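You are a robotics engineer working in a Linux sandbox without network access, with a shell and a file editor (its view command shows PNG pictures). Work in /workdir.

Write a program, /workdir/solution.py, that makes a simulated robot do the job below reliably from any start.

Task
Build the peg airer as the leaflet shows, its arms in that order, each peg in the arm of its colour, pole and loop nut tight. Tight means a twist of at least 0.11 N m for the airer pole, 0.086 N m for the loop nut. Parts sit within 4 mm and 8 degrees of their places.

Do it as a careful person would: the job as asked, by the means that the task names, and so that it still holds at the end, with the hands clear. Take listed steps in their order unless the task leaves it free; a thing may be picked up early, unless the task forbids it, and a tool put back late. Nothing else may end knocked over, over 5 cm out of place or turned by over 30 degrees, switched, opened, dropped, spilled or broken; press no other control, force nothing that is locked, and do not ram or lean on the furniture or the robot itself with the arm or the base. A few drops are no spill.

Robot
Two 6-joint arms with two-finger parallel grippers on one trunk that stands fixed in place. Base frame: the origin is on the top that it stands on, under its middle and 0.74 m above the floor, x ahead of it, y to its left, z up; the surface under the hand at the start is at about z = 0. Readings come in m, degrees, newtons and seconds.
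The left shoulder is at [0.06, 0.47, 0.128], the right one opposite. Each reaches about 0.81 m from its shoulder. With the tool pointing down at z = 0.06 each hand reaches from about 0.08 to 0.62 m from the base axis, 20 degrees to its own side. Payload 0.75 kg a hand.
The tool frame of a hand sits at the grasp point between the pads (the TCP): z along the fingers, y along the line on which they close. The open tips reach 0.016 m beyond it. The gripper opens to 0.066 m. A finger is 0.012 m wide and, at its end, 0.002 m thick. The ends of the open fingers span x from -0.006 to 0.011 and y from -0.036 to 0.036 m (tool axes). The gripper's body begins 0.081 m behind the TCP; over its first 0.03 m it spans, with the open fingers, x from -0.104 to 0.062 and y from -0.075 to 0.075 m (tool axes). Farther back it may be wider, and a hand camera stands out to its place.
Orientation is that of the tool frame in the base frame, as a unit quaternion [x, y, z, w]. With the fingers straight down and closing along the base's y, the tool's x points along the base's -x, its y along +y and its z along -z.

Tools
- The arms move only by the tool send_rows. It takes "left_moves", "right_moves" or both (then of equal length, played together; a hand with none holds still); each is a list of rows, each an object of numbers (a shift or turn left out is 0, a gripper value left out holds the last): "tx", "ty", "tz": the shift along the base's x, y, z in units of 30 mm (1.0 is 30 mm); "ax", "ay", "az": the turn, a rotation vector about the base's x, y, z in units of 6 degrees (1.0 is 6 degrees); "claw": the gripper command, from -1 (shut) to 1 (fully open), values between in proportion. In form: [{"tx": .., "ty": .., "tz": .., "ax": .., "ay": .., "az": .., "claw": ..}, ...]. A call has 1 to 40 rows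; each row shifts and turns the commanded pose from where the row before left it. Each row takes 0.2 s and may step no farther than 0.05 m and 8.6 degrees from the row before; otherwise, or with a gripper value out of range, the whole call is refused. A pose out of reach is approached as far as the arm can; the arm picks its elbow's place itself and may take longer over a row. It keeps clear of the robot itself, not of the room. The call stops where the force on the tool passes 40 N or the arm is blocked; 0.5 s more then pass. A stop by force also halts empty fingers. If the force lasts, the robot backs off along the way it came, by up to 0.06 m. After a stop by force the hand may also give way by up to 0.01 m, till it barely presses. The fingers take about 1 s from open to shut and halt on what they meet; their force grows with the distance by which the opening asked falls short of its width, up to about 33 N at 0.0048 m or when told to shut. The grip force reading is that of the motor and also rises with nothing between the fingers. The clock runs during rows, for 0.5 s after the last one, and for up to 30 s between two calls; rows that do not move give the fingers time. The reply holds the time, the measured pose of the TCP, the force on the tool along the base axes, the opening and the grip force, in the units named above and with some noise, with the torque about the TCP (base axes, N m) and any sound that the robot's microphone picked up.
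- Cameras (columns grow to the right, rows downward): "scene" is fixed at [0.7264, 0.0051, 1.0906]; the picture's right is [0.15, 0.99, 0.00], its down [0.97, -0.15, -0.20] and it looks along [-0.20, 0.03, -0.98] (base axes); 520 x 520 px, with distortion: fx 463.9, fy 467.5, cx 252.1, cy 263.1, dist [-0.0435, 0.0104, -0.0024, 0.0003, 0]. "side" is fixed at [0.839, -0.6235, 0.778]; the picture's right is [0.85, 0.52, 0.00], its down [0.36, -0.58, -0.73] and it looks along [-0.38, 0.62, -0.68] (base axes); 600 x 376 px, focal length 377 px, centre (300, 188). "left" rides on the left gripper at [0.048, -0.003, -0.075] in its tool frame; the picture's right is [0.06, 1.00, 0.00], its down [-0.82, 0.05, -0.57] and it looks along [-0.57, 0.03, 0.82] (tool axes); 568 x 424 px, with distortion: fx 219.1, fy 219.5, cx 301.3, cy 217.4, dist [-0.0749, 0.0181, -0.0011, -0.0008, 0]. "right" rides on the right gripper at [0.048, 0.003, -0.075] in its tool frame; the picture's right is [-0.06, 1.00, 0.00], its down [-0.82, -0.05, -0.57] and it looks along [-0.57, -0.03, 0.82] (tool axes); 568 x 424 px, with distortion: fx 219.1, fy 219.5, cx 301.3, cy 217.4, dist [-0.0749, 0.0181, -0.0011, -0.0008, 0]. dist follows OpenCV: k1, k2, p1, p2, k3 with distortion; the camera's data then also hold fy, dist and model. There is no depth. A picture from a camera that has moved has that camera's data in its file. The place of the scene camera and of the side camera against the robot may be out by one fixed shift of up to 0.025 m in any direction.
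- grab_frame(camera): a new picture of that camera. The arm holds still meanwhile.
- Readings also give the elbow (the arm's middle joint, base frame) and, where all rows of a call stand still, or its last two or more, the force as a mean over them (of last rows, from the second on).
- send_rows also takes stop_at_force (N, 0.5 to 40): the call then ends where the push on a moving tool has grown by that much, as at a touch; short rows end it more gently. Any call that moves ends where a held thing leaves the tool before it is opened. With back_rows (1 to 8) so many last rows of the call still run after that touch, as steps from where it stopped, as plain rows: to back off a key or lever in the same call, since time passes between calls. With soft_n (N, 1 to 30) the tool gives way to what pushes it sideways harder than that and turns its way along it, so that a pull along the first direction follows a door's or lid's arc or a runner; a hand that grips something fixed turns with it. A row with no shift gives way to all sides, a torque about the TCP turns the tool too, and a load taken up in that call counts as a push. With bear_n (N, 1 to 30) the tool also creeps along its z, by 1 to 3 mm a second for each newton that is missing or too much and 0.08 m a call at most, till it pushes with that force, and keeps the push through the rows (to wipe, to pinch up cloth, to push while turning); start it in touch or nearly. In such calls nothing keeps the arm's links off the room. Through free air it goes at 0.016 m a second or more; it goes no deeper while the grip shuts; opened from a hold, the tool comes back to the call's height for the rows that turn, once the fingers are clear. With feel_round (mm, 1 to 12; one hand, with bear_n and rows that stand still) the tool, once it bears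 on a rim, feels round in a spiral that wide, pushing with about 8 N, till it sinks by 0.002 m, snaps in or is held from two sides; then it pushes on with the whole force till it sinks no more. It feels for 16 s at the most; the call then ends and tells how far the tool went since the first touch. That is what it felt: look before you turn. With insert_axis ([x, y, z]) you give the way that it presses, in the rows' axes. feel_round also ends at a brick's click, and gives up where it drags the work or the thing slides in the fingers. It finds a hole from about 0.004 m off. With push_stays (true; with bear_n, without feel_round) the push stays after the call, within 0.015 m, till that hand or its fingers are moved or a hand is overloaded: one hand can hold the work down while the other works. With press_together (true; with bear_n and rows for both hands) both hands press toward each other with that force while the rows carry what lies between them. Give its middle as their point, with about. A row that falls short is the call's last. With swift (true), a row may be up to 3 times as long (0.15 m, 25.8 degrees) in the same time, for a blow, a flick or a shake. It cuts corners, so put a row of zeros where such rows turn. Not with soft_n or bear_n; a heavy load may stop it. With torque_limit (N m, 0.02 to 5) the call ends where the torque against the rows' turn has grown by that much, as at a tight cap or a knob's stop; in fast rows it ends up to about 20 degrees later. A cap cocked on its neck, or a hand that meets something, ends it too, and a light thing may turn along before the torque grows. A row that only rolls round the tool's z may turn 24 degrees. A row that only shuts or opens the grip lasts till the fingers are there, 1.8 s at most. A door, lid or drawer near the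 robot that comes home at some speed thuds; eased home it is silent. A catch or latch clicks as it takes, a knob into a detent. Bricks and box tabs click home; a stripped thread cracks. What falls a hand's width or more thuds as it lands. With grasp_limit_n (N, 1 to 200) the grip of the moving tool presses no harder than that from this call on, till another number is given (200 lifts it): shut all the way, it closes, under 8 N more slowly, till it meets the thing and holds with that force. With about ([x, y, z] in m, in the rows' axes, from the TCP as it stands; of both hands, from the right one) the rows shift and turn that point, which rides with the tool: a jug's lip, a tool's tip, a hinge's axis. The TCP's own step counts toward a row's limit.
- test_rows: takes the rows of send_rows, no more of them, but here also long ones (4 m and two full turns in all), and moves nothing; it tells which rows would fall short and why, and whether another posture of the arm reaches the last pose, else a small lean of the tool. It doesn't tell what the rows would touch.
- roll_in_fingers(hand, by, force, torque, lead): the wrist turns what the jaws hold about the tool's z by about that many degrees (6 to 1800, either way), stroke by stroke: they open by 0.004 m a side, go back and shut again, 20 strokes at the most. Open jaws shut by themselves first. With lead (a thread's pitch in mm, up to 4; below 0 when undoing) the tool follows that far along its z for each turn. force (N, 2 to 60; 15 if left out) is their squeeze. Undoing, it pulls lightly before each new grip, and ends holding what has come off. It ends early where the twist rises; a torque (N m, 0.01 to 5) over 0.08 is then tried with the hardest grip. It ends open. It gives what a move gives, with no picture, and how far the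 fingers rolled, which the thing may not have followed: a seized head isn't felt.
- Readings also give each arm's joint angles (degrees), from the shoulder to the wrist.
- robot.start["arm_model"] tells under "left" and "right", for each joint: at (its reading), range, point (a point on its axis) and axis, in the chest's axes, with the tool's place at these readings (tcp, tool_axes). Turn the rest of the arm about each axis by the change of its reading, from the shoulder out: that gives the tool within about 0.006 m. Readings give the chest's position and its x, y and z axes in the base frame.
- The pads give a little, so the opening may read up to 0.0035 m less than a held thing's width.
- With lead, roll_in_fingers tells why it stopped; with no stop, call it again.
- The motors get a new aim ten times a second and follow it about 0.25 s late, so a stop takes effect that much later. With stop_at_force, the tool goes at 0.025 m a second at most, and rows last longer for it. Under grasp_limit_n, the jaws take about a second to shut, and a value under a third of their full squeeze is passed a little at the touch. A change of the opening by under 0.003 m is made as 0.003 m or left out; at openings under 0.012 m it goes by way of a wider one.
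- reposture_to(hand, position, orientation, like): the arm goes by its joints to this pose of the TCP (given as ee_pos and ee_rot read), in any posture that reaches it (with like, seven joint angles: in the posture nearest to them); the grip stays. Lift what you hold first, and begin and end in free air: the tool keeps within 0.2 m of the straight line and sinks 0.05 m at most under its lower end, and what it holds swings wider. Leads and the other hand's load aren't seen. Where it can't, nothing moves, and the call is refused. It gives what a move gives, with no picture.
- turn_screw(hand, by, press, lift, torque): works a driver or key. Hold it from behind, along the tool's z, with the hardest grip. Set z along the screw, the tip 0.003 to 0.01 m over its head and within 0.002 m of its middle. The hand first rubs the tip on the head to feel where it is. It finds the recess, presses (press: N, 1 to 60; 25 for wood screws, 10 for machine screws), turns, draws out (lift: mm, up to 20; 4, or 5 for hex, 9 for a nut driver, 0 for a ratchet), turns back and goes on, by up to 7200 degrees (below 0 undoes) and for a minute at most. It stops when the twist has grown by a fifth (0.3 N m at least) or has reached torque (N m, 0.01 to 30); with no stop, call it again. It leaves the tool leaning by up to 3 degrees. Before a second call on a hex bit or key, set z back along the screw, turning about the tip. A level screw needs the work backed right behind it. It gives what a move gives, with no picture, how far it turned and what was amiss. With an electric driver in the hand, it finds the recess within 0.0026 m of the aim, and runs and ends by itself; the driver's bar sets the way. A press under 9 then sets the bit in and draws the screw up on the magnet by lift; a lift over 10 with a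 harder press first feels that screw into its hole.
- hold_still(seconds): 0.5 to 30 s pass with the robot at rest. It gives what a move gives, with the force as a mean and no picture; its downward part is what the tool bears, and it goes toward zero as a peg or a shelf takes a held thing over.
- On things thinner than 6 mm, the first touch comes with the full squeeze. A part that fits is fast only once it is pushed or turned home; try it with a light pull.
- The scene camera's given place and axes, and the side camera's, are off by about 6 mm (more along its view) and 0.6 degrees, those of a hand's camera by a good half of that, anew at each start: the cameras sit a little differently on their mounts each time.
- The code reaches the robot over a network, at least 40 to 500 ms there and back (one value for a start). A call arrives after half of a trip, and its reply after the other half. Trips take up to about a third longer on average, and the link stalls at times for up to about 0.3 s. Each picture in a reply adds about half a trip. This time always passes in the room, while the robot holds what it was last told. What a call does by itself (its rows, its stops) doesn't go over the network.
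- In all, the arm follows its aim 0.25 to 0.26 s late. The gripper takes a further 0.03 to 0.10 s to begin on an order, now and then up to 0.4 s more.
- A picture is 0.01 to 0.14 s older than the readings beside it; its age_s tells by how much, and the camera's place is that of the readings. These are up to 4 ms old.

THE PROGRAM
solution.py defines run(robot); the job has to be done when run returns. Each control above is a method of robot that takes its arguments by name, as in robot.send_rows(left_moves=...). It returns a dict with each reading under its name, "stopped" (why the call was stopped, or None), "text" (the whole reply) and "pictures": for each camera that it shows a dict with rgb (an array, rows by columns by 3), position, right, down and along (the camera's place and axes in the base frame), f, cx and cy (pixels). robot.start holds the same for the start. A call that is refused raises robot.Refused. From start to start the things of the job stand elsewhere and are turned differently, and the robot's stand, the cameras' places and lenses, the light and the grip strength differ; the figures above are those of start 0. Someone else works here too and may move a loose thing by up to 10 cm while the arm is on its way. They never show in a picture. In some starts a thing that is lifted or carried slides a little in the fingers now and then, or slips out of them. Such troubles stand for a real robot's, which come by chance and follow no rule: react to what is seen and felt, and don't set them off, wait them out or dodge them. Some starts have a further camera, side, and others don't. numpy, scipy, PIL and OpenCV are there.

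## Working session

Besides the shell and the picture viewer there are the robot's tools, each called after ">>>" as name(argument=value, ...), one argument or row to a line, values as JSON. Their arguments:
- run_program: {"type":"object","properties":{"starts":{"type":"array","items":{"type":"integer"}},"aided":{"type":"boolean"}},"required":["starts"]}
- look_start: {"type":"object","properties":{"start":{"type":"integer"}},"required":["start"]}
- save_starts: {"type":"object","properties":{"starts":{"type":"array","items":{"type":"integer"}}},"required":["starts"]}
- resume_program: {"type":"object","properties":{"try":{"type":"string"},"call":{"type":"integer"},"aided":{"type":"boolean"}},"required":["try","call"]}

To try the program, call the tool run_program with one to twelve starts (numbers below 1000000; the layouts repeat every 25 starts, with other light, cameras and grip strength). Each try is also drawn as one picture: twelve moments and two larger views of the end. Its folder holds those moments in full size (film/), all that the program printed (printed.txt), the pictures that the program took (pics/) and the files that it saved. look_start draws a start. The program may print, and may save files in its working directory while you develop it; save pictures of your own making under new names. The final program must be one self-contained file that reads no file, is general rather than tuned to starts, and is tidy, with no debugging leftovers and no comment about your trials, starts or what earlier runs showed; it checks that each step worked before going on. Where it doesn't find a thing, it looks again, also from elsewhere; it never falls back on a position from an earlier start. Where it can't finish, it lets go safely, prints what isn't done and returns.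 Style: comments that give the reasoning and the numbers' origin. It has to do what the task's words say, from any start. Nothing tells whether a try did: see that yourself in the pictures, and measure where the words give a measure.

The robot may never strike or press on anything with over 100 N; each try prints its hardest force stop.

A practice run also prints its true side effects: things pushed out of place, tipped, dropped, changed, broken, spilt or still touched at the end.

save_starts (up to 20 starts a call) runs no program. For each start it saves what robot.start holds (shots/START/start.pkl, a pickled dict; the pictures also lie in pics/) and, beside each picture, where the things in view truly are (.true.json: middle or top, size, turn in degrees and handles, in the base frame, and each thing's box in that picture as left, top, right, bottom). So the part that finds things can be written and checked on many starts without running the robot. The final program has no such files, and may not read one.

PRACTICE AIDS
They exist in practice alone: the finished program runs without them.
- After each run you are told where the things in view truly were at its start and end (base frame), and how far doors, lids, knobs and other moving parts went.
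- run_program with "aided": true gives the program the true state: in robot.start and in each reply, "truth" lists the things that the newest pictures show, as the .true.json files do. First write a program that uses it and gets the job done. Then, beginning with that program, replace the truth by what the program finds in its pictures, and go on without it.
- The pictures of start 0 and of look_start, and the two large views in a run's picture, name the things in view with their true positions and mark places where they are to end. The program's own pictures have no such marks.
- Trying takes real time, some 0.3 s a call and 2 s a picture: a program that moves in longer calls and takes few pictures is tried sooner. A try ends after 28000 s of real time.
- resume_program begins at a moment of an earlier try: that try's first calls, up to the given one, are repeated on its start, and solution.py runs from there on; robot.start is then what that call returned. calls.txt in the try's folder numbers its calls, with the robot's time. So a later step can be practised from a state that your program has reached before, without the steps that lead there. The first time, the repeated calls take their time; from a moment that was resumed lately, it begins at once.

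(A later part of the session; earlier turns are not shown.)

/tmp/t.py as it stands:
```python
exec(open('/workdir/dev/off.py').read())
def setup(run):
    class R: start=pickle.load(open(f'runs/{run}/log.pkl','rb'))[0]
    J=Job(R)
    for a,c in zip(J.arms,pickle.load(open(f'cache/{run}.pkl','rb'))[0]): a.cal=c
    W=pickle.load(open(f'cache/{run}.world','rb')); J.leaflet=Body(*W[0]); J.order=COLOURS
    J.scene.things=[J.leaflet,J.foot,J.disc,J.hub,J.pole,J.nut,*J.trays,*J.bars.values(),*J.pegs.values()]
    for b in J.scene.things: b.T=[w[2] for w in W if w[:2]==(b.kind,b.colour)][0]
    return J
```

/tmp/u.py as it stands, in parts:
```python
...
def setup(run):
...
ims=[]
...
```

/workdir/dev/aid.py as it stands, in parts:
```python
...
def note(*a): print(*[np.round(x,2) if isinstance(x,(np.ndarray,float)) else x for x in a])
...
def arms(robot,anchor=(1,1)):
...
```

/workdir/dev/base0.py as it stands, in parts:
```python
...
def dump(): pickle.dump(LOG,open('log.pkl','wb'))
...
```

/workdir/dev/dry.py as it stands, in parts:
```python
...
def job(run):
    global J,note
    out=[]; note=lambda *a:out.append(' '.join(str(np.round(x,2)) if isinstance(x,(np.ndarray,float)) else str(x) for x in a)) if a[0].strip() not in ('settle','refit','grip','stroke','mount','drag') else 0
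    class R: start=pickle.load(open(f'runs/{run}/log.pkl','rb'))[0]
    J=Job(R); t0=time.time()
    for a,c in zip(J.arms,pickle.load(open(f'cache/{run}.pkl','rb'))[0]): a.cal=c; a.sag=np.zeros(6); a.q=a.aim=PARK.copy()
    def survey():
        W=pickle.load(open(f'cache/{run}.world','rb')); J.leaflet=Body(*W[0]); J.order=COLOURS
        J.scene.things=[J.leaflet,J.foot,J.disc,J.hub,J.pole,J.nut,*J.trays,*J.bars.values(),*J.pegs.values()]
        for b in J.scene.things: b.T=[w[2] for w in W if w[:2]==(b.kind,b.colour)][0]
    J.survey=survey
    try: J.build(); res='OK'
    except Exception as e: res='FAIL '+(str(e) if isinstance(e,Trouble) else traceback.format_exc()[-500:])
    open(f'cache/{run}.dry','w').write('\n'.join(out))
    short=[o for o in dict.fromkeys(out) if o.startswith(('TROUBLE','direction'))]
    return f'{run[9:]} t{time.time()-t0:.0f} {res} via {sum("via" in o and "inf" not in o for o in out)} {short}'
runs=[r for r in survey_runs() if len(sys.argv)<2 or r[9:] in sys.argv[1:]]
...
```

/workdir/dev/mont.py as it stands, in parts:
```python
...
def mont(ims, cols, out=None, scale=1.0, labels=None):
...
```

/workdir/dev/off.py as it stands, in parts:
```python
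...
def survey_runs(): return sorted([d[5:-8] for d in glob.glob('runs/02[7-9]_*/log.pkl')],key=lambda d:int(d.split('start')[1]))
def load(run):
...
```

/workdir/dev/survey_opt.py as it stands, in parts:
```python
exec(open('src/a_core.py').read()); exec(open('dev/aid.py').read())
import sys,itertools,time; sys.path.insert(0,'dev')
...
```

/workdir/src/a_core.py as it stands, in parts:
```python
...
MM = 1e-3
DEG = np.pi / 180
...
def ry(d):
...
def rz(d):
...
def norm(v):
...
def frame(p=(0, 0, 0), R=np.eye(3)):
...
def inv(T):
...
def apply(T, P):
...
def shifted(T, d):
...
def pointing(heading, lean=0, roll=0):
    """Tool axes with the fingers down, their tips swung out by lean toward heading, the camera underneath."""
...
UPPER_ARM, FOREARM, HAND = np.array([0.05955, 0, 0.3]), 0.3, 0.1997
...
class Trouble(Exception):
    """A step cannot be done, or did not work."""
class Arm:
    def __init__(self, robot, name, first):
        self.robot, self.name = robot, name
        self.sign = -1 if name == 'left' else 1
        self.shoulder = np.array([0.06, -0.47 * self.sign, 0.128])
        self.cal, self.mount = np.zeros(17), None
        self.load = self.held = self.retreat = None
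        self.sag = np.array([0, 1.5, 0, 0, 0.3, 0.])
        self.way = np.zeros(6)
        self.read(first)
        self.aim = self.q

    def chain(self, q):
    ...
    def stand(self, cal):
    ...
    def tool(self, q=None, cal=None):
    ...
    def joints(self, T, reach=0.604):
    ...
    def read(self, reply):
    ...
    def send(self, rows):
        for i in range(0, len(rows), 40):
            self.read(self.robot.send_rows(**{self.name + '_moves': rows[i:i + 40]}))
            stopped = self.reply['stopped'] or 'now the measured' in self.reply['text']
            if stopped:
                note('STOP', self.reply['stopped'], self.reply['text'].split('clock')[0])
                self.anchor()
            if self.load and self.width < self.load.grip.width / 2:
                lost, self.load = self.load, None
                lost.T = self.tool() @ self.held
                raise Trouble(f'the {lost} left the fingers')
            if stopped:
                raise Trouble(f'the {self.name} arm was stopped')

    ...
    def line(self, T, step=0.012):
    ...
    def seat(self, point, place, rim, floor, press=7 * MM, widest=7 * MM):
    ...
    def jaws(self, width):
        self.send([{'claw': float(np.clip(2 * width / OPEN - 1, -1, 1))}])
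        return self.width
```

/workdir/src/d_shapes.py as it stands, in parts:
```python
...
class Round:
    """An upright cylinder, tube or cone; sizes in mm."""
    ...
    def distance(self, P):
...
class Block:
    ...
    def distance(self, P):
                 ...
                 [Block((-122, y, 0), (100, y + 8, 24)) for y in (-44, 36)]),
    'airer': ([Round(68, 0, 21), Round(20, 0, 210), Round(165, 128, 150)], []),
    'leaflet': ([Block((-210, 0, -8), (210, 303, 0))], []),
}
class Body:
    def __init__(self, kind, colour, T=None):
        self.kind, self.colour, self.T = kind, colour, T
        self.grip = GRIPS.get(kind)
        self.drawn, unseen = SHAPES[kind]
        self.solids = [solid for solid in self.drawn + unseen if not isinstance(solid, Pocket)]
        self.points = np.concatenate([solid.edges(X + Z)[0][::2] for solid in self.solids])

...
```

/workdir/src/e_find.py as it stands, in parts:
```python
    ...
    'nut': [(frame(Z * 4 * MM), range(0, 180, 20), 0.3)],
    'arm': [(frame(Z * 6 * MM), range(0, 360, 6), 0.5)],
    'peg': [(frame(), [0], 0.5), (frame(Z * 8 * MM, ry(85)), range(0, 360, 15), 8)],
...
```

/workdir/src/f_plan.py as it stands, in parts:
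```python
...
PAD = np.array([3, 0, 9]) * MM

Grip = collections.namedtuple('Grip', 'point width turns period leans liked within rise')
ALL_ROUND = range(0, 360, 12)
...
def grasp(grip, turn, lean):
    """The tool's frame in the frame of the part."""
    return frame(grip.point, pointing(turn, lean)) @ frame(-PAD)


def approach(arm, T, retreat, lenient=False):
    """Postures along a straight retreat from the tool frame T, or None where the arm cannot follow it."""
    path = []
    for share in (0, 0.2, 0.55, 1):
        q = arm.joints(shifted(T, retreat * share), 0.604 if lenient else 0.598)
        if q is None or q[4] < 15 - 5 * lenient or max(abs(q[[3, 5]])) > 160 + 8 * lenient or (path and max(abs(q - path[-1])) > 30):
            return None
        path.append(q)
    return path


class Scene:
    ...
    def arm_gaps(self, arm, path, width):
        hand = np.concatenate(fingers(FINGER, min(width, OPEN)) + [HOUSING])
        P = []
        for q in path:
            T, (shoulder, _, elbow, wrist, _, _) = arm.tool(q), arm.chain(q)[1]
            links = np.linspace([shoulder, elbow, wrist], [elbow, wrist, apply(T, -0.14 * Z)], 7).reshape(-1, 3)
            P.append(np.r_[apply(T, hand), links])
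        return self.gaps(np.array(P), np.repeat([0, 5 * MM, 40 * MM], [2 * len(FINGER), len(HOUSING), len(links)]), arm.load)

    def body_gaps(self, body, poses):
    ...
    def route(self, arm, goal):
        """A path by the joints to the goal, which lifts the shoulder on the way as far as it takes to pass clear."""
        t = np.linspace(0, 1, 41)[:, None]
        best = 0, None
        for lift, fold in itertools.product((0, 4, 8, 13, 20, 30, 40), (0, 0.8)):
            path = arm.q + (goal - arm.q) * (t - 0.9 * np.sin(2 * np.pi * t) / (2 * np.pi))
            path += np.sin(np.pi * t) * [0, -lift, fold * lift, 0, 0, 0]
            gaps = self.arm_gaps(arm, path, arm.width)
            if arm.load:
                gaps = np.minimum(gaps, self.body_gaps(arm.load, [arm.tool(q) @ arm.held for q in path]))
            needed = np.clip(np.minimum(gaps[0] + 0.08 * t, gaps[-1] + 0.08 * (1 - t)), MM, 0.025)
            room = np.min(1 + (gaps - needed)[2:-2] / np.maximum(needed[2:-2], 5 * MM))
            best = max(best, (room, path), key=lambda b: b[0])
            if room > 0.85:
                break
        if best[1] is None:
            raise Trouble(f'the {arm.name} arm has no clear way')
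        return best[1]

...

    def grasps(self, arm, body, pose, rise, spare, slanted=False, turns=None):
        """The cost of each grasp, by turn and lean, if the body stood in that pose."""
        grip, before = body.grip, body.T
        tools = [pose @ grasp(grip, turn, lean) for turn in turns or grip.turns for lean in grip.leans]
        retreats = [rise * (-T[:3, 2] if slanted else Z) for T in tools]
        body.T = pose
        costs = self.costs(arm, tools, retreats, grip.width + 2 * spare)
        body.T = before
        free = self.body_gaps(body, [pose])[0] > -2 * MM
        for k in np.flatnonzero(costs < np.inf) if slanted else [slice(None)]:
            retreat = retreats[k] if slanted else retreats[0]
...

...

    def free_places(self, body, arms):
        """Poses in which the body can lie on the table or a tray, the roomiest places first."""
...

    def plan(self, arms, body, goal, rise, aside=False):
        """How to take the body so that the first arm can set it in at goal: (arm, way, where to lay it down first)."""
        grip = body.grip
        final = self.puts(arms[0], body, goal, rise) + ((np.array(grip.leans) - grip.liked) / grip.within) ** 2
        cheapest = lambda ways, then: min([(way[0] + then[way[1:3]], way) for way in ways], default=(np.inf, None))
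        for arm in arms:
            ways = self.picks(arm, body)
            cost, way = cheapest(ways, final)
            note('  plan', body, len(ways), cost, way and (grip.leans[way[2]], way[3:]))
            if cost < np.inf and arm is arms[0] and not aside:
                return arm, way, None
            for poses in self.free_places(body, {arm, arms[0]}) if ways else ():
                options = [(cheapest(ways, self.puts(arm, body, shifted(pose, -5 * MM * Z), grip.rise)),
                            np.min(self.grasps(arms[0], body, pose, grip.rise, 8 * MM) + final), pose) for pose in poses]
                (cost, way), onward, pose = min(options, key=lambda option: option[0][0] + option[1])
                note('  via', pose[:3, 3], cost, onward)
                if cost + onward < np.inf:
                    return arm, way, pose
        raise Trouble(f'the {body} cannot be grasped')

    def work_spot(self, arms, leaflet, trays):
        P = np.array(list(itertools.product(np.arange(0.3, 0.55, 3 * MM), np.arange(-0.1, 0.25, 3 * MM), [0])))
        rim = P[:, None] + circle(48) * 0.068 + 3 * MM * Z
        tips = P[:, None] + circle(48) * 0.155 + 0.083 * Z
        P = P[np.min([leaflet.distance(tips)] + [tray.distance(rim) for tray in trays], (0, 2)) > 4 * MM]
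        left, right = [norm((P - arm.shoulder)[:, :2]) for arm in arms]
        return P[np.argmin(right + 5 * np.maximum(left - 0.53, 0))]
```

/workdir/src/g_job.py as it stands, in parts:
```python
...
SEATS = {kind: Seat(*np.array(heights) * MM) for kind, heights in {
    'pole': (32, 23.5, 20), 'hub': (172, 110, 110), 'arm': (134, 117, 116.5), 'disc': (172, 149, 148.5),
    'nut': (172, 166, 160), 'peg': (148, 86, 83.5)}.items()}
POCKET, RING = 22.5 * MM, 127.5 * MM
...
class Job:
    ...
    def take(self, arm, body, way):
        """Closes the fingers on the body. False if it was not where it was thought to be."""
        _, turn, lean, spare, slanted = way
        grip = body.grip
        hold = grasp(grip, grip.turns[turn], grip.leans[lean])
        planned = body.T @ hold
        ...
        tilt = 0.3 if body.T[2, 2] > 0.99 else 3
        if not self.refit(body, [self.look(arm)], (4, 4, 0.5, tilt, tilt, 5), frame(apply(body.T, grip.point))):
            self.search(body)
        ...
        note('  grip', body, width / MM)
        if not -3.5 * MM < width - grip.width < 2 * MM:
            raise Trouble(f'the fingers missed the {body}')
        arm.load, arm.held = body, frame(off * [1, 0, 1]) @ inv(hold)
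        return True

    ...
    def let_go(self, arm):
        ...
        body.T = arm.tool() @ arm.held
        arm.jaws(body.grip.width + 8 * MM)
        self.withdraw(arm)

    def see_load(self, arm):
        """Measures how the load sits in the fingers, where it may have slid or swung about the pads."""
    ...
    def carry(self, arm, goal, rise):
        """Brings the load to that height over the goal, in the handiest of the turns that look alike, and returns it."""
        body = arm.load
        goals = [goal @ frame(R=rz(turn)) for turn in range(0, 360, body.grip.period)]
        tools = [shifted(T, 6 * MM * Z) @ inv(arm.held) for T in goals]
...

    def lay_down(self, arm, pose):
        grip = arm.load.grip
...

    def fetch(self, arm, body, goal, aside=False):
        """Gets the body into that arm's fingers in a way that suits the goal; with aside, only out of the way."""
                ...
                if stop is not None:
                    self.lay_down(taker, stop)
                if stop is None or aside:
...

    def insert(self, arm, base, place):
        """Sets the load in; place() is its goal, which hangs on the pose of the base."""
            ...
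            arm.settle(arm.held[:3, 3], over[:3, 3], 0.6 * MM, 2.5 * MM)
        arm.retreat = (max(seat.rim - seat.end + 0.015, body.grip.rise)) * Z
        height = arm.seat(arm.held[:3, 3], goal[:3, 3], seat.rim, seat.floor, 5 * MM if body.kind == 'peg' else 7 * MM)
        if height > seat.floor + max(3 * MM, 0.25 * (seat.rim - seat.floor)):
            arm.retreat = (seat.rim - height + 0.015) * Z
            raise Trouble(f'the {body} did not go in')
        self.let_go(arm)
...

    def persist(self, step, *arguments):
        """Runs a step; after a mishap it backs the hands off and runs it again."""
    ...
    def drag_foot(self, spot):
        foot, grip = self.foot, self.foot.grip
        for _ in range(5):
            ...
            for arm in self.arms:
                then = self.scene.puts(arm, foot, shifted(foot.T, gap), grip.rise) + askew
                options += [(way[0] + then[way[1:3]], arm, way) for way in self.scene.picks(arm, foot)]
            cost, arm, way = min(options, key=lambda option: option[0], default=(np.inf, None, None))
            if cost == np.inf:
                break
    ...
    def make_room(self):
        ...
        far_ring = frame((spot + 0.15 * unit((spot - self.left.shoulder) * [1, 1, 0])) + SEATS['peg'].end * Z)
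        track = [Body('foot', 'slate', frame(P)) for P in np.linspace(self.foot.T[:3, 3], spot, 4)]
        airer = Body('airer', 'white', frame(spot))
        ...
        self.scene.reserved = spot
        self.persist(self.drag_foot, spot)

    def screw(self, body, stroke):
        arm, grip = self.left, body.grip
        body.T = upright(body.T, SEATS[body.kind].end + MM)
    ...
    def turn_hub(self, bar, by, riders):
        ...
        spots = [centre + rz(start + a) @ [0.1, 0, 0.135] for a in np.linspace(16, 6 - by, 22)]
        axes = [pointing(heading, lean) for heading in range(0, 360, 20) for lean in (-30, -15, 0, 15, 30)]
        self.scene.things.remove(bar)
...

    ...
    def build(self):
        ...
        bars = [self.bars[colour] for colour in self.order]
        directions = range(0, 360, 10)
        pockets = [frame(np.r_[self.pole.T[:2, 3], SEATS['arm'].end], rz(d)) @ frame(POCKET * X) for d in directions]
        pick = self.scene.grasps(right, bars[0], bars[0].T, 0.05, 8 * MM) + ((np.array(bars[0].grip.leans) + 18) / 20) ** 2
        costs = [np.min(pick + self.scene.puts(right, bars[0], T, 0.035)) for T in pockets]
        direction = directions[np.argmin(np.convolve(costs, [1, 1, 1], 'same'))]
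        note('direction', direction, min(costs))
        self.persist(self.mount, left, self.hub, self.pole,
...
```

View /workdir/v/a.png

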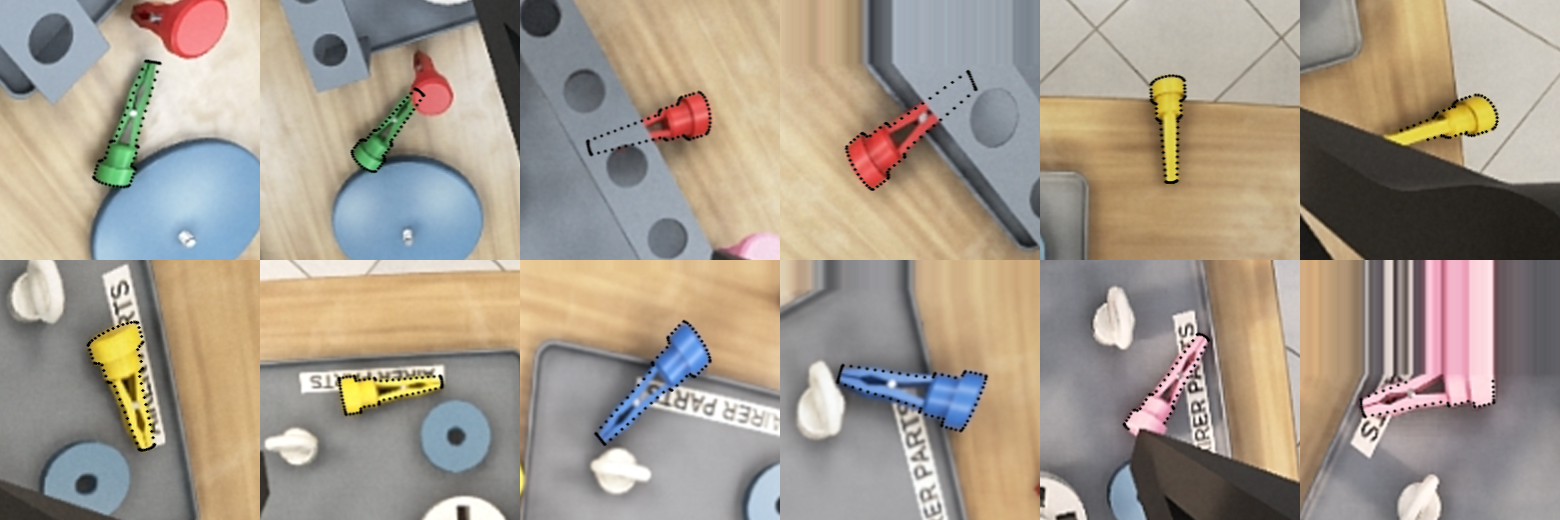

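```bash
cd /workdir && python3 - <<'E'
s=open('src/f_plan.py').read()
a=s.index("Grip = coll"); b=s.index("def approach")
s=s[:a]+'''Grip = collections.namedtuple('Grip', 'pose width turns leans rise')
ALL_ROUND = range(0, 360, 12)
GRIPS = {
    'foot': [Grip(frame(Z * 31.5 * MM), 8 * MM, ALL_ROUND, range(-40, 41, 8), 0.05)],
    'pole': [Grip(frame(Z * 79 * MM), 22 * MM, ALL_ROUND, range(-120, 121, 10), 0.095)],
    'hub': [Grip(frame(Z * 33.5 * MM), 22 * MM, ALL_ROUND, range(-40, 41, 5), 0.05)],
    'arm': [Grip(frame(np.array([2, 0, 26.5]) * MM), 12 * MM, (0, 180), range(-42, 43, 4), 0.05)],
    'disc': [Grip(frame(Z * 10.5 * MM), 52 * MM, ALL_ROUND, range(-40, 41, 5), 0.05)],
    'nut': [Grip(frame(Z * 11 * MM), 26 * MM, (0, 180), range(-120, 121, 5), 0.07)],
    'peg': [Grip(frame(Z * 70 * MM), 26 * MM, ALL_ROUND, range(-144, 145, 8), 0.08),
            Grip(frame(Z * 38 * MM), 12 * MM, ALL_ROUND, [*range(-144, -47, 8), *range(48, 145, 8)], 0.06)],
}
PERIOD = {'foot': 360, 'pole': 12, 'hub': 72, 'arm': 360, 'disc': 12, 'nut': 12, 'peg': 12}
LIKED_LEAN = {'pole': (0, 10), 'hub': (5, 25), 'arm': (-18, 20), 'disc': (5, 25), 'nut': (0, 20), 'peg': (25, 45)}
Way = collections.namedtuple('Way', 'cost turn lean spare slanted grip')


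def grasp(grip, turn, lean):
    """The tool's frame in the frame of the part."""
    return grip.pose @ frame(R=pointing(turn, lean)) @ frame(-PAD)


def cheapest(ways, then):
    return min([(way.cost + then[way.turn, way.lean], way) for way in ways], default=(np.inf, None))


'''+s[b:]
a=s.index("    def grasps(self"); b=s.index("    def free_places")
s=s[:a]+'''    def grasps(self, arm, body, grip, pose, spare, slanted=False):
        """The cost of each grasp, by turn and lean, if the body stood in that pose."""
        tools = [pose @ grasp(grip, turn, lean) for turn in grip.turns for lean in grip.leans]
        before, body.T = body.T, pose
        costs = self.costs(arm, tools, [grip.rise * (-T[:3, 2] if slanted else Z) for T in tools], grip.width + 2 * spare)
        body.T = before
        return costs.reshape(-1, len(grip.leans))

    def lifts(self, body, retreat):
        gaps = self.body_gaps(body, [shifted(body.T, retreat * share) for share in np.linspace(0, 1, 6)])
        return np.all((gaps[0] < -2 * MM) | (gaps[1:] > -MM))

    def picks(self, arm, body, grip):
        """Each way to take the body up from where it is."""
        ways = []
        for spare, slanted in [(8 * MM, False), (4 * MM, False)] if self.lifts(body, grip.rise * Z) else [(6 * MM, True)]:
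            costs = self.grasps(arm, body, grip, body.T, spare, slanted)
            ways += [Way(costs[i, j], i, j, spare, slanted, grip) for i, j in np.argwhere(costs < np.inf) if not slanted
                     or self.lifts(body, -grip.rise * (body.T @ grasp(grip, grip.turns[i], grip.leans[j]))[:3, 2])]
        return ways

    def puts(self, arm, body, grip, pose, rise):
        """The cost of letting go in that pose, by the grasp's turn and lean; the body may be turned as it looks alike."""
        period = PERIOD[body.kind]
        turns = grip.turns if period == 360 else ALL_ROUND
        costs = self.grasps(arm, body, grip._replace(turns=turns, rise=rise), shifted(pose, 6 * MM * Z), 4 * MM)
        return np.array([costs[[(other - turn) % period == 0 for other in turns]].min(0) for turn in grip.turns])

    def free_holes(self, peg):
        holes = [self.rack.T @ frame(np.array([-103, 43 * k, 9.5]) * MM) for k in range(-2, 3)]
        return [T for T in holes if np.sum(self.body_gaps(peg, [T]) < 4 * MM) == 1]

'''+s[b:]
a=s.index("    def plan(self"); b=s.index("    def work_spot")
s=s[:a]+'''    def plan(self, arms, body, goal, rise, aside=False):
        """How to take the body so that the first arm can set it in at goal: (arm, way, where to put it down first)."""
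        main = GRIPS[body.kind][0]
        liked, within = LIKED_LEAN[body.kind]
        disliked = ((np.array(main.leans) - liked) / within) ** 2
        final = self.puts(arms[0], body, main, goal, rise) + disliked
        for arm, grip in itertools.product(arms, GRIPS[body.kind]):
            ways = self.picks(arm, body, grip)
            note('  plan', body, arm.name, len(ways))
            if not ways:
                continue
            if arm is arms[0] and grip is main and not aside:
                cost, way = cheapest(ways, final)
                note('  direct', cost, grip.leans[way.lean], way[3:5])
                if cost < np.inf:
                    return arm, way, None
            racked = [self.free_holes(body)] if body.kind == 'peg' and grip is main else []
            for stops in itertools.chain(racked, self.free_places(body, {arm, arms[0]})):
                best = np.inf, None, None
                for stop in stops:
                    cost, way = cheapest(ways, self.puts(arm, body, grip, stop, grip.rise) + (disliked if stop[2, 2] > 0.9 and grip is main else 0))
                    if cost < best[0]:
                        cost += np.min(self.grasps(arms[0], body, main, stop, 8 * MM) + final)
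                        best = min(best, (cost, way, stop), key=lambda b: b[0])
                if best[0] < np.inf:
                    note('  via', best[2][:3, 3], best[2][2, 2], best[0], grip.leans[best[1].lean])
                    return arm, *best[1:]
        raise Trouble(f'the {body} cannot be grasped')

'''+s[b:]
s=s.replace("[leaflet.distance(tips)]","[apply(inv(leaflet.T), tips)[..., 2]]")
open('src/f_plan.py','w').write(s)

s=open('src/d_shapes.py').read()
s=s.replace("        self.grip = GRIPS.get(kind)\n","").replace("    'airer': ([Round(68, 0, 21), Round(20, 0, 210), Round(165, 128, 150)], []),\n","")
open('src/d_shapes.py','w').write(s)
s=open('src/a_core.py').read()
s=s.replace("self.load.grip.width","self.grip.width").replace("self.load = self.held =","self.load = self.grip = self.held =")
open('src/a_core.py','w').write(s)

s=open('src/g_job.py').read()
s=s.replace('''        _, turn, lean, spare, slanted = way
        grip = body.grip
''','''        _, turn, lean, spare, slanted, grip = way
''')
s=s.replace("frame(apply(body.T, grip.point))","frame((body.T @ grip.pose)[:3, 3])")
s=s.replace("-3.5 * MM < width - grip.width < 2 * MM","-4.5 * MM < width - grip.width < 3 * MM")
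s=s.replace("arm.load, arm.held = body, frame","arm.load, arm.grip, arm.held = body, grip, frame")
s=s.replace("body.grip.width","arm.grip.width").replace("body.grip.period","PERIOD[body.kind]").replace("body.grip.rise","arm.grip.rise")
a=s.index("    def lay_down"); b=s.index("    def fetch")
s=s[:a]+'''    def put_down(self, arm, pose):
        if arm.load.kind == 'peg' and pose[2, 2] > 0.9:
            hole = inv(self.scene.rack.T) @ pose
            return self.insert(arm, self.scene.rack, lambda: self.scene.rack.T @ hole)
        pose = self.carry(arm, pose, 0.03)
        self.see_load(arm)
        arm.retreat = 0.04 * Z
        arm.line(shifted(pose, 3 * MM * Z) @ inv(arm.held))
        place = apply(pose @ inv(arm.held), PAD)
        arm.seat(PAD, place, 1, place[2], 4 * MM, -1)
        self.let_go(arm)

'''+s[b:]
s=s.replace("self.lay_down(","self.put_down(")
s=s.replace('''        height = arm.seat(arm.held[:3, 3], goal[:3, 3], seat.rim, seat.floor, 5 * MM if body.kind == 'peg' else 7 * MM)
        if height > seat.floor + max(3 * MM, 0.25 * (seat.rim - seat.floor)):
            arm.retreat = (seat.rim - height + 0.015) * Z
''','''        rim, floor, _ = np.array(seat) - seat.end + goal[2, 3]
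        height = arm.seat(arm.held[:3, 3], goal[:3, 3], rim, floor, 5 * MM if body.kind == 'peg' else 7 * MM)
        if height > floor + max(3 * MM, 0.25 * (rim - floor)):
            arm.retreat = (rim - height + 0.015) * Z
''')
s=s.replace("foot, grip = self.foot, self.foot.grip","foot, grip = self.foot, GRIPS['foot'][0]\n        stud = grip.pose[:3, 3]").replace("grip.point","stud")
s=s.replace('''                then = self.scene.puts(arm, foot, shifted(foot.T, gap), grip.rise) + askew
                options += [(way[0] + then[way[1:3]], arm, way) for way in self.scene.picks(arm, foot)]
            cost, arm, way = min(options, key=lambda option: option[0], default=(np.inf, None, None))
''','''                then = self.scene.puts(arm, foot, grip, shifted(foot.T, gap), grip.rise) + askew
                options.append((*cheapest(self.scene.picks(arm, foot, grip), then), arm))
            cost, way, arm = min(options, key=lambda option: option[0])
''')
a=s.index("        track = [Body("); b=s.index("        self.persist(self.drag_foot")
s=s[:a]+'''        self.scene.reserved, self.scene.rack = spot, self.trays[0]
        for peg in sorted(self.pegs.values(), key=lambda peg: -peg.T[2, 2] - norm(peg.T[:3, 3] - spot)):
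            if norm((apply(peg.T, peg.points) - spot)[:, :2]).min() < 0.15:
                self.persist(self.fetch, self.left, peg, far_ring, True)
'''+s[b:]
s=s.replace("arm, grip = self.left, body.grip","arm, grip = self.left, GRIPS[body.kind][0]")
s=s.replace("self.scene.grasps(right, bars[0], bars[0].T, 0.05, 8 * MM) + ((np.array(bars[0].grip.leans)","self.scene.grasps(right, bars[0], grip, bars[0].T, 8 * MM) + ((np.array(grip.leans)").replace("puts(right, bars[0], T,","puts(right, bars[0], grip, T,")
s=s.replace("        directions = range(0, 360, 10)","        grip, directions = GRIPS['arm'][0], range(0, 360, 10)")
open('src/g_job.py','w').write(s)
s=open('dev/dry.py').read()
a=s.index("        b=min(["); b=s.index("    return self.width")
s=s[:a]+'''        d,w=min((norm((t.T@g.pose)[:3,3]-apply(self.tool(),PAD)),g.width) for t in J.scene.things for g in GRIPS.get(t.kind,()))
        if d<.01: self.width=w
'''+s[b:]
s=s.replace('''sum("via" in o and "inf" not in o for o in out)''','''sum("via" in o for o in out)''')
open('dev/dry.py','w').write(s)
E
python3 dev/dry.py 0 109; cat cache/028_start109.dry | tr '\n' ';' | tr -s ' '
```

```text
0 t39 OK via 2 ['direction 260 3.86']
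109 t28 FAIL job.py", line 343, in turn_hub
    self.move(arm, arm.joints(shifted(tools[0], 0.04 * Z)))
    ~~~~~~~~~^^^^^^^^^^^^^^^^^^^^^^^^^^^^^^^^^^^^^^^^^^^^^^
  File "src/g_job.py", line 40, in move
    arm.travel(self.scene.route(arm, q))
               ~~~~~~~~~~~~~~~~^^^^^^^^
  File "src/f_plan.py", line 87, in route
    path = arm.q + (goal - arm.q) * (t - 0.9 * np.sin(2 * np.pi * t) / (2 * np.pi))
                    ~~~~~^~~~~~~
TypeError: unsupported operand type(s) for -: 'NoneType' and 'float'
 via 2 ['direction 70 6.88']
spot [420. 83. 0.]; plan red peg left 510; via [0.43 0.31 0.01] 1.0 8.85 0; plan green peg left 0; plan green peg left 16; via [0.28 0.23 0.01] 0.09 13.8 -72; plan left 3.93 8 [0.]; plan white pole left 540; direct 2.29 0 (0.008, False);direction 70 6.88; plan white hub left 550; direct 5.12 5 (0.004, False); plan red arm right 72; direct 8.44 -42 (0.008, False);turn hub inf 0
```

```bash
cd /workdir && python3 - <<'E'
s=open('src/f_plan.py').read()
s=s.replace("np.array([2, 0, 26.5])","np.array([24, 0, 25])")
s=s.replace("Way(costs[i, j], i, j,","Way(costs[i, j] + (spare < 5 * MM), i, j,")
s=s.replace('''            for stops in itertools.chain(racked, self.free_places(body, {arm, arms[0]})):
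                best = np.inf, None, None
''','''            best, enough = (np.inf, None, None), 11
            for stops in itertools.chain(racked, self.free_places(body, {arm, arms[0]})):
''').replace('''                if best[0] < np.inf:
                    note('  via', best[2][:3, 3], best[2][2, 2], best[0], grip.leans[best[1].lean])
                    return arm, *best[1:]
''','''                if best[0] < enough:
                    break
                enough += 0.5
            if best[0] < np.inf:
                note('  via', best[2][:3, 3], best[2][2, 2], best[0], grip.leans[best[1].lean])
                return arm, *best[1:]
''')
open('src/f_plan.py','w').write(s)
s=open('src/g_job.py').read()
s=s.replace("GRIPS['arm'][0], range(0, 360, 10)","GRIPS['arm'][0], range(220, 310, 10)")
s=s.replace("directions[np.argmin(np.convolve(costs, [1, 1, 1], 'same'))]","directions[1 + np.argmin(np.convolve(costs, [1, 1, 1], 'valid'))]")
s=s.replace('''        height = arm.seat(arm.held[:3, 3], goal[:3, 3], rim, floor, 5 * MM if body.kind == 'peg' else 7 * MM)
''','''        arm.seat(arm.held[:3, 3], goal[:3, 3], rim, floor, 5 * MM if body.kind == 'peg' else 7 * MM)
        self.see_load(arm)
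        height = body.T[2, 3]
''')
open('src/g_job.py','w').write(s)
E
timeout 570 python3 dev/dry.py | cut -c1-250
```

```text
0 t24 FAIL the red arm cannot be grasped via 2 ['direction 230 inf', 'TROUBLE the red arm cannot be grasped']
25 t24 FAIL the red arm cannot be grasped via 2 ['direction 230 inf', 'TROUBLE the red arm cannot be grasped']
101 t29 FAIL the red arm cannot be grasped via 3 ['direction 230 inf', 'TROUBLE the red arm cannot be grasped']
102 t24 FAIL the red arm cannot be grasped via 2 ['direction 230 inf', 'TROUBLE the red arm cannot be grasped']
103 t23 FAIL the red arm cannot be grasped via 2 ['direction 230 inf', 'TROUBLE the red arm cannot be grasped']
104 t35 FAIL the green arm cannot be grasped via 3 ['direction 230 inf', 'TROUBLE the green arm cannot be grasped']
105 t22 FAIL the red arm cannot be grasped via 2 ['direction 230 inf', 'TROUBLE the red arm cannot be grasped']
106 t23 FAIL the red arm cannot be grasped via 2 ['direction 230 inf', 'TROUBLE the red arm cannot be grasped']
107 t52 OK via 5 ['direction 230 inf']
108 t7 FAIL the red arm cannot be grasped via 0 ['direction 230 inf', 'TROUBLE the red arm cannot be grasped']
109 t45 FAIL the red arm cannot be grasped via 2 ['direction 230 inf', 'TROUBLE the red arm cannot be grasped']
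110 t6 FAIL the red arm cannot be grasped via 0 ['direction 230 inf', 'TROUBLE the red arm cannot be grasped']
111 t16 FAIL the red arm cannot be grasped via 1 ['direction 230 inf', 'TROUBLE the red arm cannot be grasped']
112 t17 FAIL the red arm cannot be grasped via 1 ['direction 230 inf', 'TROUBLE the red arm cannot be grasped']
113 t17 FAIL the red arm cannot be grasped via 1 ['direction 230 inf', 'TROUBLE the red arm cannot be grasped']
114 t5 FAIL the left arm has no clear way via 0 ['TROUBLE the left arm has no clear way']
115 t37 FAIL the green arm cannot be grasped via 3 ['direction 230 inf', 'TROUBLE the green arm cannot be grasped']
116 t7 FAIL the red arm cannot be grasped via 0 ['direction 230 inf', 'TROUBLE the red arm cannot be grasped']
117 t7 FAIL the red arm cannot be grasped via 0 ['direction 230 inf', 'TROUBLE the red arm cannot be grasped']
118 t21 OK via 0 ['direction 240 6.93']
119 t16 FAIL the red arm cannot be grasped via 1 ['direction 230 inf', 'TROUBLE the red arm cannot be grasped']
120 t16 FAIL the red arm cannot be grasped via 1 ['direction 230 inf', 'TROUBLE the red arm cannot be grasped']
121 t26 FAIL the red arm cannot be grasped via 2 ['direction 230 inf', 'TROUBLE the red arm cannot be grasped']
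122 t17 FAIL the red arm cannot be grasped via 1 ['direction 230 inf', 'TROUBLE the red arm cannot be grasped']
123 t17 FAIL the red arm cannot be grasped via 1 ['direction 230 inf', 'TROUBLE the red arm cannot be grasped']
124 t7 FAIL the red arm cannot be grasped via 0 ['direction 230 inf', 'TROUBLE the red arm cannot be grasped']
```

```bash
cd /workdir && cat /tmp/t.py - > /tmp/u.py <<'E'
J=setup('027_start0'); S=J.scene; b=J.bars['red']; g=GRIPS['arm'][0]; a=J.right
print([str(t) for t in S.things][:9])
for lean in (-10,-18,-26,-34):
    T=b.T@grasp(g,0,lean); p=approach(a,T,.05*Z)
    print(lean,a.joints(T),p and (S.arm_gaps(a,p,.028).min(0)/MM).round())
for d in (230,250,270,290):
  for lean in (-18,-26,-34):
    T=frame([.399,.062,.1225],rz(d))@frame(POCKET*X)@grasp(g,0,lean); p=approach(a,T,.035*Z)
    print(d,lean,a.joints(T),p and (S.arm_gaps(a,p,.02).min(0)/MM).round()[:4])
E
python3 /tmp/u.py | tr -s ' '; head -8 cache/028_start114.dry
```

```text
['paper leaflet', 'slate foot', 'slate disc', 'white hub', 'white pole', 'white nut', 'grey parts tray', 'grey arm tray', 'red arm']
-10 [ 16.0048 41.1259 63.99 -5.8538 75.5759 -90.5655] [24. 40. 40. 40. 40. 40. 40. 40. -0. 8. 40. 14. 40. 37. 40. 40. 40. 40. 40.]
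-18 [ 19.0283 41.931 63.9586 -14.0311 76.4786 -85.3919] [23. 40. 40. 40. 40. 40. 40. 40. -1. 8. 40. 14. 40. 37. 40. 40. 40. 40. 40.]
-26 [ 21.8894 43.3216 63.5981 -21.954 78.1948 -80.5417] [23. 40. 40. 40. 40. 40. 40. 40. -1. 8. 40. 13. 40. 34. 40. 40. 40. 40. 40.]
-34 [ 24.5237 45.2621 62.9106 -29.5328 80.6212 -76.1738] [23. 40. 40. 40. 40. 40. 40. 40. -1. 8. 40. 12. 40. 25. 40. 40. 40. 40. 40.]
230 -18 None None
230 -26 None None
230 -34 [ 58.7873 22.82 79.0269 -3.3822 45.2341 -170.8973] None
250 -18 [ 53.4226 34.3374 54.898 9.3751 73.8671 159.1727] [40. 40. 40. 40.]
250 -26 [ 52.597 28.1296 67.5693 12.6613 59.9106 156.3907] [40. 40. 40. 40.]
250 -34 [ 51.748 23.5492 77.9023 17.6077 46.9483 151.8021] [40. 40. 40. 40.]
270 -18 [ 49.6141 39.7809 45.3128 15.8667 81.4077 135.6435] [40. 40. 40. 40.]
270 -26 [ 47.7357 33.7518 58.0996 22.452 69.4153 130.5045] [40. 40. 40. 40.]
270 -34 [ 45.8501 29.6262 67.9843 30.8959 59.4734 123.1817] [40. 40. 40. 40.]
290 -18 None None
290 -26 [ 44.574 46.352 35.4538 27.7551 87.0096 112.0107] None
290 -34 [ 42.2118 41.9348 46.4773 36.0387 79.0208 105.8409] [40. 40. 40. 40.]
spot [408.  71.   0.]
  plan right 4.8 40 [0.15]
  plan white pole left 572
  direct 4.01 10 (0.008, False)
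TROUBLE the left arm has no clear way
TROUBLE the left arm has no clear way
TROUBLE the left arm has no clear way
TROUBLE the left arm has no clear way
```

```bash
cd /workdir && sed -i 's/np.array(\[24, 0, 25\])/np.array([13, 0, 26])/' src/f_plan.py && python3 - <<'E'
s=open('src/f_plan.py').read()
s=s.replace("        if best[1] is None:\n            raise","        if best[1] is None:\n            note('  route', arm.q, goal, gaps.min(0) / MM, gaps.argmin(0))\n            raise")
open('src/f_plan.py','w').write(s)
E
python3 dev/dry.py 114 119; head -8 cache/028_start114.dry | tr -s ' '; cat cache/029_start119.dry | tr '\n' ';' | tr -s ' '
```

```text
114 t5 FAIL the left arm has no clear way via 0 ['TROUBLE the left arm has no clear way']
119 t28 FAIL job.py", line 345, in turn_hub
    self.move(arm, arm.joints(shifted(tools[0], 0.04 * Z)))
    ~~~~~~~~~^^^^^^^^^^^^^^^^^^^^^^^^^^^^^^^^^^^^^^^^^^^^^^
  File "src/g_job.py", line 40, in move
    arm.travel(self.scene.route(arm, q))
               ~~~~~~~~~~~~~~~~^^^^^^^^
  File "src/f_plan.py", line 87, in route
    path = arm.q + (goal - arm.q) * (t - 0.9 * np.sin(2 * np.pi * t) / (2 * np.pi))
                    ~~~~~^~~~~~~
TypeError: unsupported operand type(s) for -: 'NoneType' and 'float'
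 via 2 ['direction 230 inf']
spot [408. 71. 0.]
 plan right 4.8 40 [0.15]
 plan white pole left 572
 direct 4.01 10 (0.008, False)
 route [-47.95 29.5 51.61 -2.64 88.09 -14.25] [ -46.98 40.11 33.07 -4.96 105.76 -157.47] [40. -3.7 40. 40. 40. 27.24 40. 40. 40. 40. 40. 40. 40. 40. 40. 40. 40. 40. 40. ] [ 0 38 0 0 0 40 0 0 0 0 0 0 0 0 0 0 0 0 0]
TROUBLE the left arm has no clear way
 route [-47.95 29.5 51.61 -2.64 88.09 -14.25] [ -46.98 40.11 33.07 -4.96 105.76 -157.47] [40. -3.7 40. 40. 40. 27.24 40. 40. 40. 40. 40. 40. 40. 40. 40. 40. 40. 40. 40. ] [ 0 38 0 0 0 40 0 0 0 0 0 0 0 0 0 0 0 0 0]
TROUBLE the left arm has no clear way
spot [450. 113. 0.]; plan red peg left 536; via [0.42 0.33 0.01] 1.0 8.78 8; plan left 4.66 24 [0.01]; plan white pole left 538; direct 2.35 0 (0.008, False);direction 230 inf; plan white hub left 576; direct 5.24 5 (0.008, False); plan red arm right 60; direct inf -38 (0.008, False); via [ 0.25 -0.4 0.01] 1.0 16.12 -14; plan red arm right 84; direct 11.69 38 (0.008, False);turn hub inf 0
```

```bash
cd /workdir && cat /tmp/t.py - > /tmp/u.py <<'E'
for run in survey_runs():
    J=setup(run); S=J.scene; a=J.left; sp=S.work_spot(J.arms,J.leaflet,J.trays); o=[]
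    for z in (.11,.181):
        q=a.joints(frame(sp+Z*z,pointing(-50)))
        sh,_,el,wr=a.chain(q+a.cal[5:11]/DEG)[1][:4]; top=sh+rz(q[0])@ry(q[1])@[0,0,.3]
        E=apply(J.leaflet.T,np.array([(210,y,0) for y in range(0,304,3)]+[(x,303,0) for x in range(0,210,3)])*MM)
        for A,B in ((sh,el),(sh,top),(el,wr)):
            P=apply(a.stand(a.cal),np.linspace(A,B,21)); d=norm(P[:,None]-E).min(1); o.append('%d@%.1f'%(d.min()/MM,d.argmin()/20))
    print(run[9:],(apply(J.leaflet.T,[.21,.303,0])/MM).round()[:2],*o) if int(o[0].split('@')[0])<80 else 0
im=cv2.imread('runs/029_start119/pics/000_side.png') if os.path.exists('runs/029_start119/pics/000_side.png') else cv2.imread('runs/027_start0/pics/000_side.png')
im2=cv2.imread('runs/026_start0/film/'+sorted(os.listdir('runs/026_start0/film'))[3])
print(im2.shape)
mont([cv2.resize(im[:300,:330],None,fx=2,fy=2),cv2.resize(im2[:300,170:500],None,fx=2,fy=2)],2,'v/a.png')
E
python3 /tmp/u.py
```

```text
108 [147. 288.] 68@0.8 92@0.8 99@0.0 65@0.8 88@0.8 98@0.0
114 [164. 305.] 38@0.8 77@0.8 80@0.0 34@0.8 72@0.8 78@0.0
117 [105. 293.] 73@0.7 92@0.7 121@0.0 71@0.7 89@0.7 121@0.0
119 [195. 273.] 75@0.8 116@0.8 85@0.0 70@0.8 110@0.8 81@0.0
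(400, 640, 3)
```

View /workdir/v/a.png

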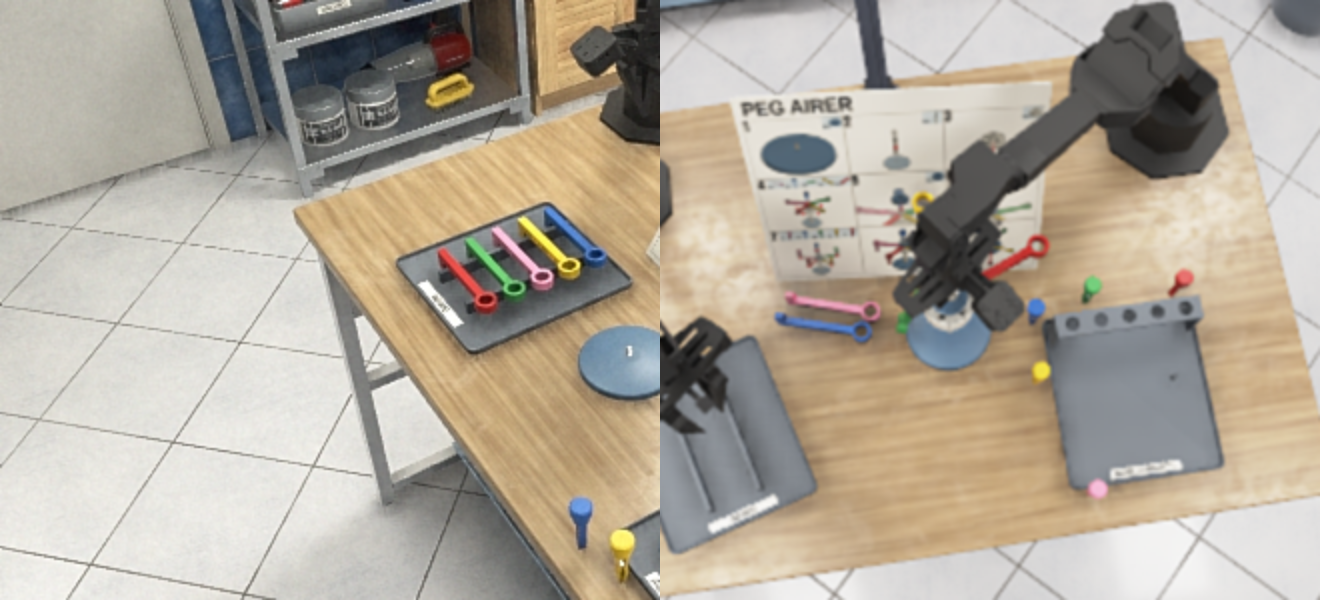

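```bash
cd /workdir && python3 - <<'E'
s=open('src/f_plan.py').read()
s=s.replace('''            links = np.linspace([shoulder, elbow, wrist], [elbow, wrist, apply(T, -0.14 * Z)], 7).reshape(-1, 3)
''','''            bends = [shoulder, shoulder + rz(q[0]) @ ry(q[1]) @ (UPPER_ARM * Z), elbow, wrist, apply(T, -0.14 * Z)]
            links = np.linspace(bends[:-1], bends[1:], 8).reshape(-1, 3)
''')
s=s.replace("'pose width turns leans rise')","'pose width turns leans rise drawback', defaults=[0])")
s=s.replace("""    'arm': [Grip(frame(np.array([13, 0, 26]) * MM), 12 * MM, (0, 180), range(-42, 43, 4), 0.05)],""","""    'arm': [Grip(frame(np.array([x, 0, 26]) * MM), 12 * MM, (0, 180), range(-42, 43, 4), 0.04, drawback)
            for x, drawback in ((13, 0), (44, 2))],""")
s=s.replace("*range(48, 145, 8)], 0.06)","*range(48, 145, 8)], 0.06, np.inf)")
a=s.index("    def plan(self"); b=s.index("    def work_spot")
s=s[:a]+'''    def mounts(self, arm, body, goal, rise):
        """For each grip that will do for setting the body in, the cost by the grasp's turn and lean."""
        liked, within = LIKED_LEAN[body.kind]
        return [(grip, self.puts(arm, body, grip, goal, rise) + ((np.array(grip.leans) - liked) / within) ** 2 + grip.drawback)
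                for grip in GRIPS[body.kind] if grip.drawback < np.inf]

    def plan(self, arms, body, goal, rise, aside=False):
        """How to take the body so that the first arm can set it in at goal: (arm, way, where to put it down first)."""
        mounts = self.mounts(arms[0], body, goal, rise)
        if not aside:
            cost, way = min((cheapest(self.picks(arms[0], body, grip), then) for grip, then in mounts), key=lambda c: c[0])
            if cost < np.inf:
                note('  direct', body, cost, way.grip.leans[way.lean], way[3:5], way.grip.drawback)
                return arms[0], way, None
        for arm, grip in itertools.product(arms, GRIPS[body.kind]):
            ways = self.picks(arm, body, grip)
            racked = [self.free_holes(body)] if grip is GRIPS['peg'][0] else []
            best, enough = (np.inf, None, None), 11
            for stops in itertools.chain(racked, self.free_places(body, {arm, arms[0]})) if ways else ():
                for stop in stops:
                    then = self.mounts(arm, body, stop, rise)[0][1] if racked and stops is racked[0] else self.puts(arm, body, grip, stop, 0.04)
                    cost, way = cheapest(ways, then)
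                    if cost < best[0]:
                        cost += min(np.min(self.grasps(arms[0], body, last, stop, 8 * MM) + then) for last, then in mounts)
                        best = min(best, (cost, way, stop), key=lambda b: b[0])
                if best[0] < enough:
                    break
                enough += 0.5
            if best[0] < np.inf:
                note('  via', body, best[2][:3, 3], best[2][2, 2], best[0], grip.leans[best[1].lean])
                return arm, *best[1:]
        raise Trouble(f'the {body} cannot be grasped')

'''+s[b:]
open('src/f_plan.py','w').write(s)
s=open('src/e_find.py').read()
s=s.replace("range(0, 360, 6), 0.5)],","range(0, 360, 6), 0.5), (frame(Z * MM, ry(7.5)), range(0, 360, 6), 3)],")
open('src/e_find.py','w').write(s)
s=open('src/g_job.py').read()
a=s.index("        grip, directions ="); b=s.index("        note('direction'")
s=s[:a]+'''        directions = range(240, 300, 5)
        pockets = [frame(np.r_[self.pole.T[:2, 3], SEATS['arm'].end], rz(d)) @ frame(POCKET * X) for d in directions]
        costs = [min(then.min() for _, then in self.scene.mounts(right, bars[0], T, 0.03)) for T in pockets]
        direction = directions[2 + np.argmin(np.convolve(costs, np.ones(5), 'valid'))]
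'''+s[b:]
s=s.replace("for lean in (-30, -15, 0, 15, 30)","for lean in range(-40, 41, 10)")
open('src/g_job.py','w').write(s)
E
timeout 575 python3 dev/dry.py | cut -c1-250
```

```text
(no output)
```

```bash
cd /workdir && cat > dev/hooks.py <<'E'

import pickle, traceback
np.set_printoptions(precision=4, suppress=True, linewidth=400)
DBG=[]; LOG=[]; REC=[]; ST={'clock':0,'truth':{},'G':np.eye(4),'pic':0}
def note(*a):
    s=' '.join(' '.join(str(np.round(x,1 if isinstance(x,np.ndarray) and abs(x).max()>1 else 2) if isinstance(x,(np.ndarray,float)) else x).split()) for x in a)
    LOG.append(f"{ST['clock']:.0f} c{len(REC)} p{ST['pic']} {s}")
MID={'arm':(.068,0,.016),'peg':(0,0,.038),'foot':(0,0,.016),'hub':(0,0,.0185),'disc':(0,0,.006),'nut':(0,0,.025),'pole':(0,0,.076),'parts tray':(0,0,.037),'arm tray':(0,0,.012)}
def true_of(b): return next((t for n,t in ST['truth'].items() if n.endswith(b.kind) and (b.colour not in COLOURS or b.colour in n)),None)
def spy(tag,b):
    if tag=='survey':
        B=[t for t in b.scene.things if t.kind in MID and 'tray' not in t.kind and true_of(t)]
        if B:
            P=np.array([apply(t.T,MID[t.kind]) for t in B])[:,:2]; Q=np.array([true_of(t)['centre'] for t in B])[:,:2]
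            p,q=P.mean(0),Q.mean(0); R=rz(np.angle(np.sum(((Q-q)@[1,1j])*np.conj((P-p)@[1,1j])))/DEG); ST['G']=frame(np.r_[q,0]-R@np.r_[p,0],R)
        return
    t=true_of(b)
    if t and t['pic']==ST['pic']: LOG[-1]+=f" | err {((apply(ST['G']@b.T,MID[b.kind])-t['centre'])/MM).round(1).tolist()} tilt {np.arccos(min(b.T[2,2],1))/DEG:.0f}/{t['tilt']}"
class Recorder:
    def __init__(s,robot): s.r=robot; s.start=robot.start; s.Refused=robot.Refused; s.first=s.strip(robot.start)
    def strip(s,r): return {**r,'pictures':{c:{k:v for k,v in p.items() if k!='rgb'} for c,p in r.get('pictures',{}).items()}}
    def __getattr__(s,n):
        def f(**k):
            r=getattr(s.r,n)(**k); REC.append((n,k,s.strip(r))); ST['clock']=r.get('clock',ST['clock'])
            if n=='grab_frame':
                ST['pic']+=1
                for t in r.get('truth',()): ST['truth'][t['name']]=dict(t,pic=ST['pic'])
            for key in r:
                if 'sound' in key or 'heard' in key: note('SOUND',r[key])
            if ST['clock']>LIMIT: raise RuntimeError('time limit')
            return r
        return f
LIMIT=3000
plain_run=run
def run(robot):
    rec=Recorder(robot)
    try: plain_run(rec)
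    except Exception: note(traceback.format_exc()); print(traceback.format_exc()[-300:])
    open('log.txt','w').write('\n'.join(LOG)+'\n'); pickle.dump((rec.first,REC),open('rec.pkl','wb'))
    print([l.split(' ',3)[3] for l in LOG if 'TROUBLE' in l][:4])
E
cat > dev/mk.sh <<'E'
#!/bin/sh
cd /workdir; cat src/*.py dev/hooks.py > solution.py; [ -n "$1" ] && echo "LIMIT=$1" >> solution.py; python3 -c "import solution"
E
chmod +x dev/mk.sh; dev/mk.sh 1800; ls -lt cache/*.dry | awk '{print $8,$9}' | head -30 | tr '\n' ' '; grep -l TROUBLE $(find cache -name '*.dry' -mmin -11)
```

```text
09:34 cache/028_start121.dry 09:34 cache/029_start122.dry 09:33 cache/029_start120.dry 09:33 cache/028_start117.dry 09:33 cache/029_start119.dry 09:32 cache/029_start118.dry 09:32 cache/029_start116.dry 09:31 cache/029_start115.dry 09:30 cache/028_start114.dry 09:30 cache/028_start113.dry 09:30 cache/029_start112.dry 09:30 cache/028_start109.dry 09:29 cache/028_start111.dry 09:29 cache/028_start110.dry 09:28 cache/028_start108.dry 09:28 cache/028_start107.dry 09:28 cache/028_start106.dry 09:28 cache/029_start105.dry 09:27 cache/027_start103.dry 09:27 cache/029_start104.dry 09:27 cache/029_start101.dry 09:27 cache/027_start102.dry 09:26 cache/027_start25.dry 09:26 cache/027_start0.dry 09:23 cache/028_start123.dry 09:23 cache/028_start124.dry cache/028_start113.dry
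cache/029_start122.dry
cache/028_start111.dry
cache/028_start106.dry
cache/028_start114.dry
```

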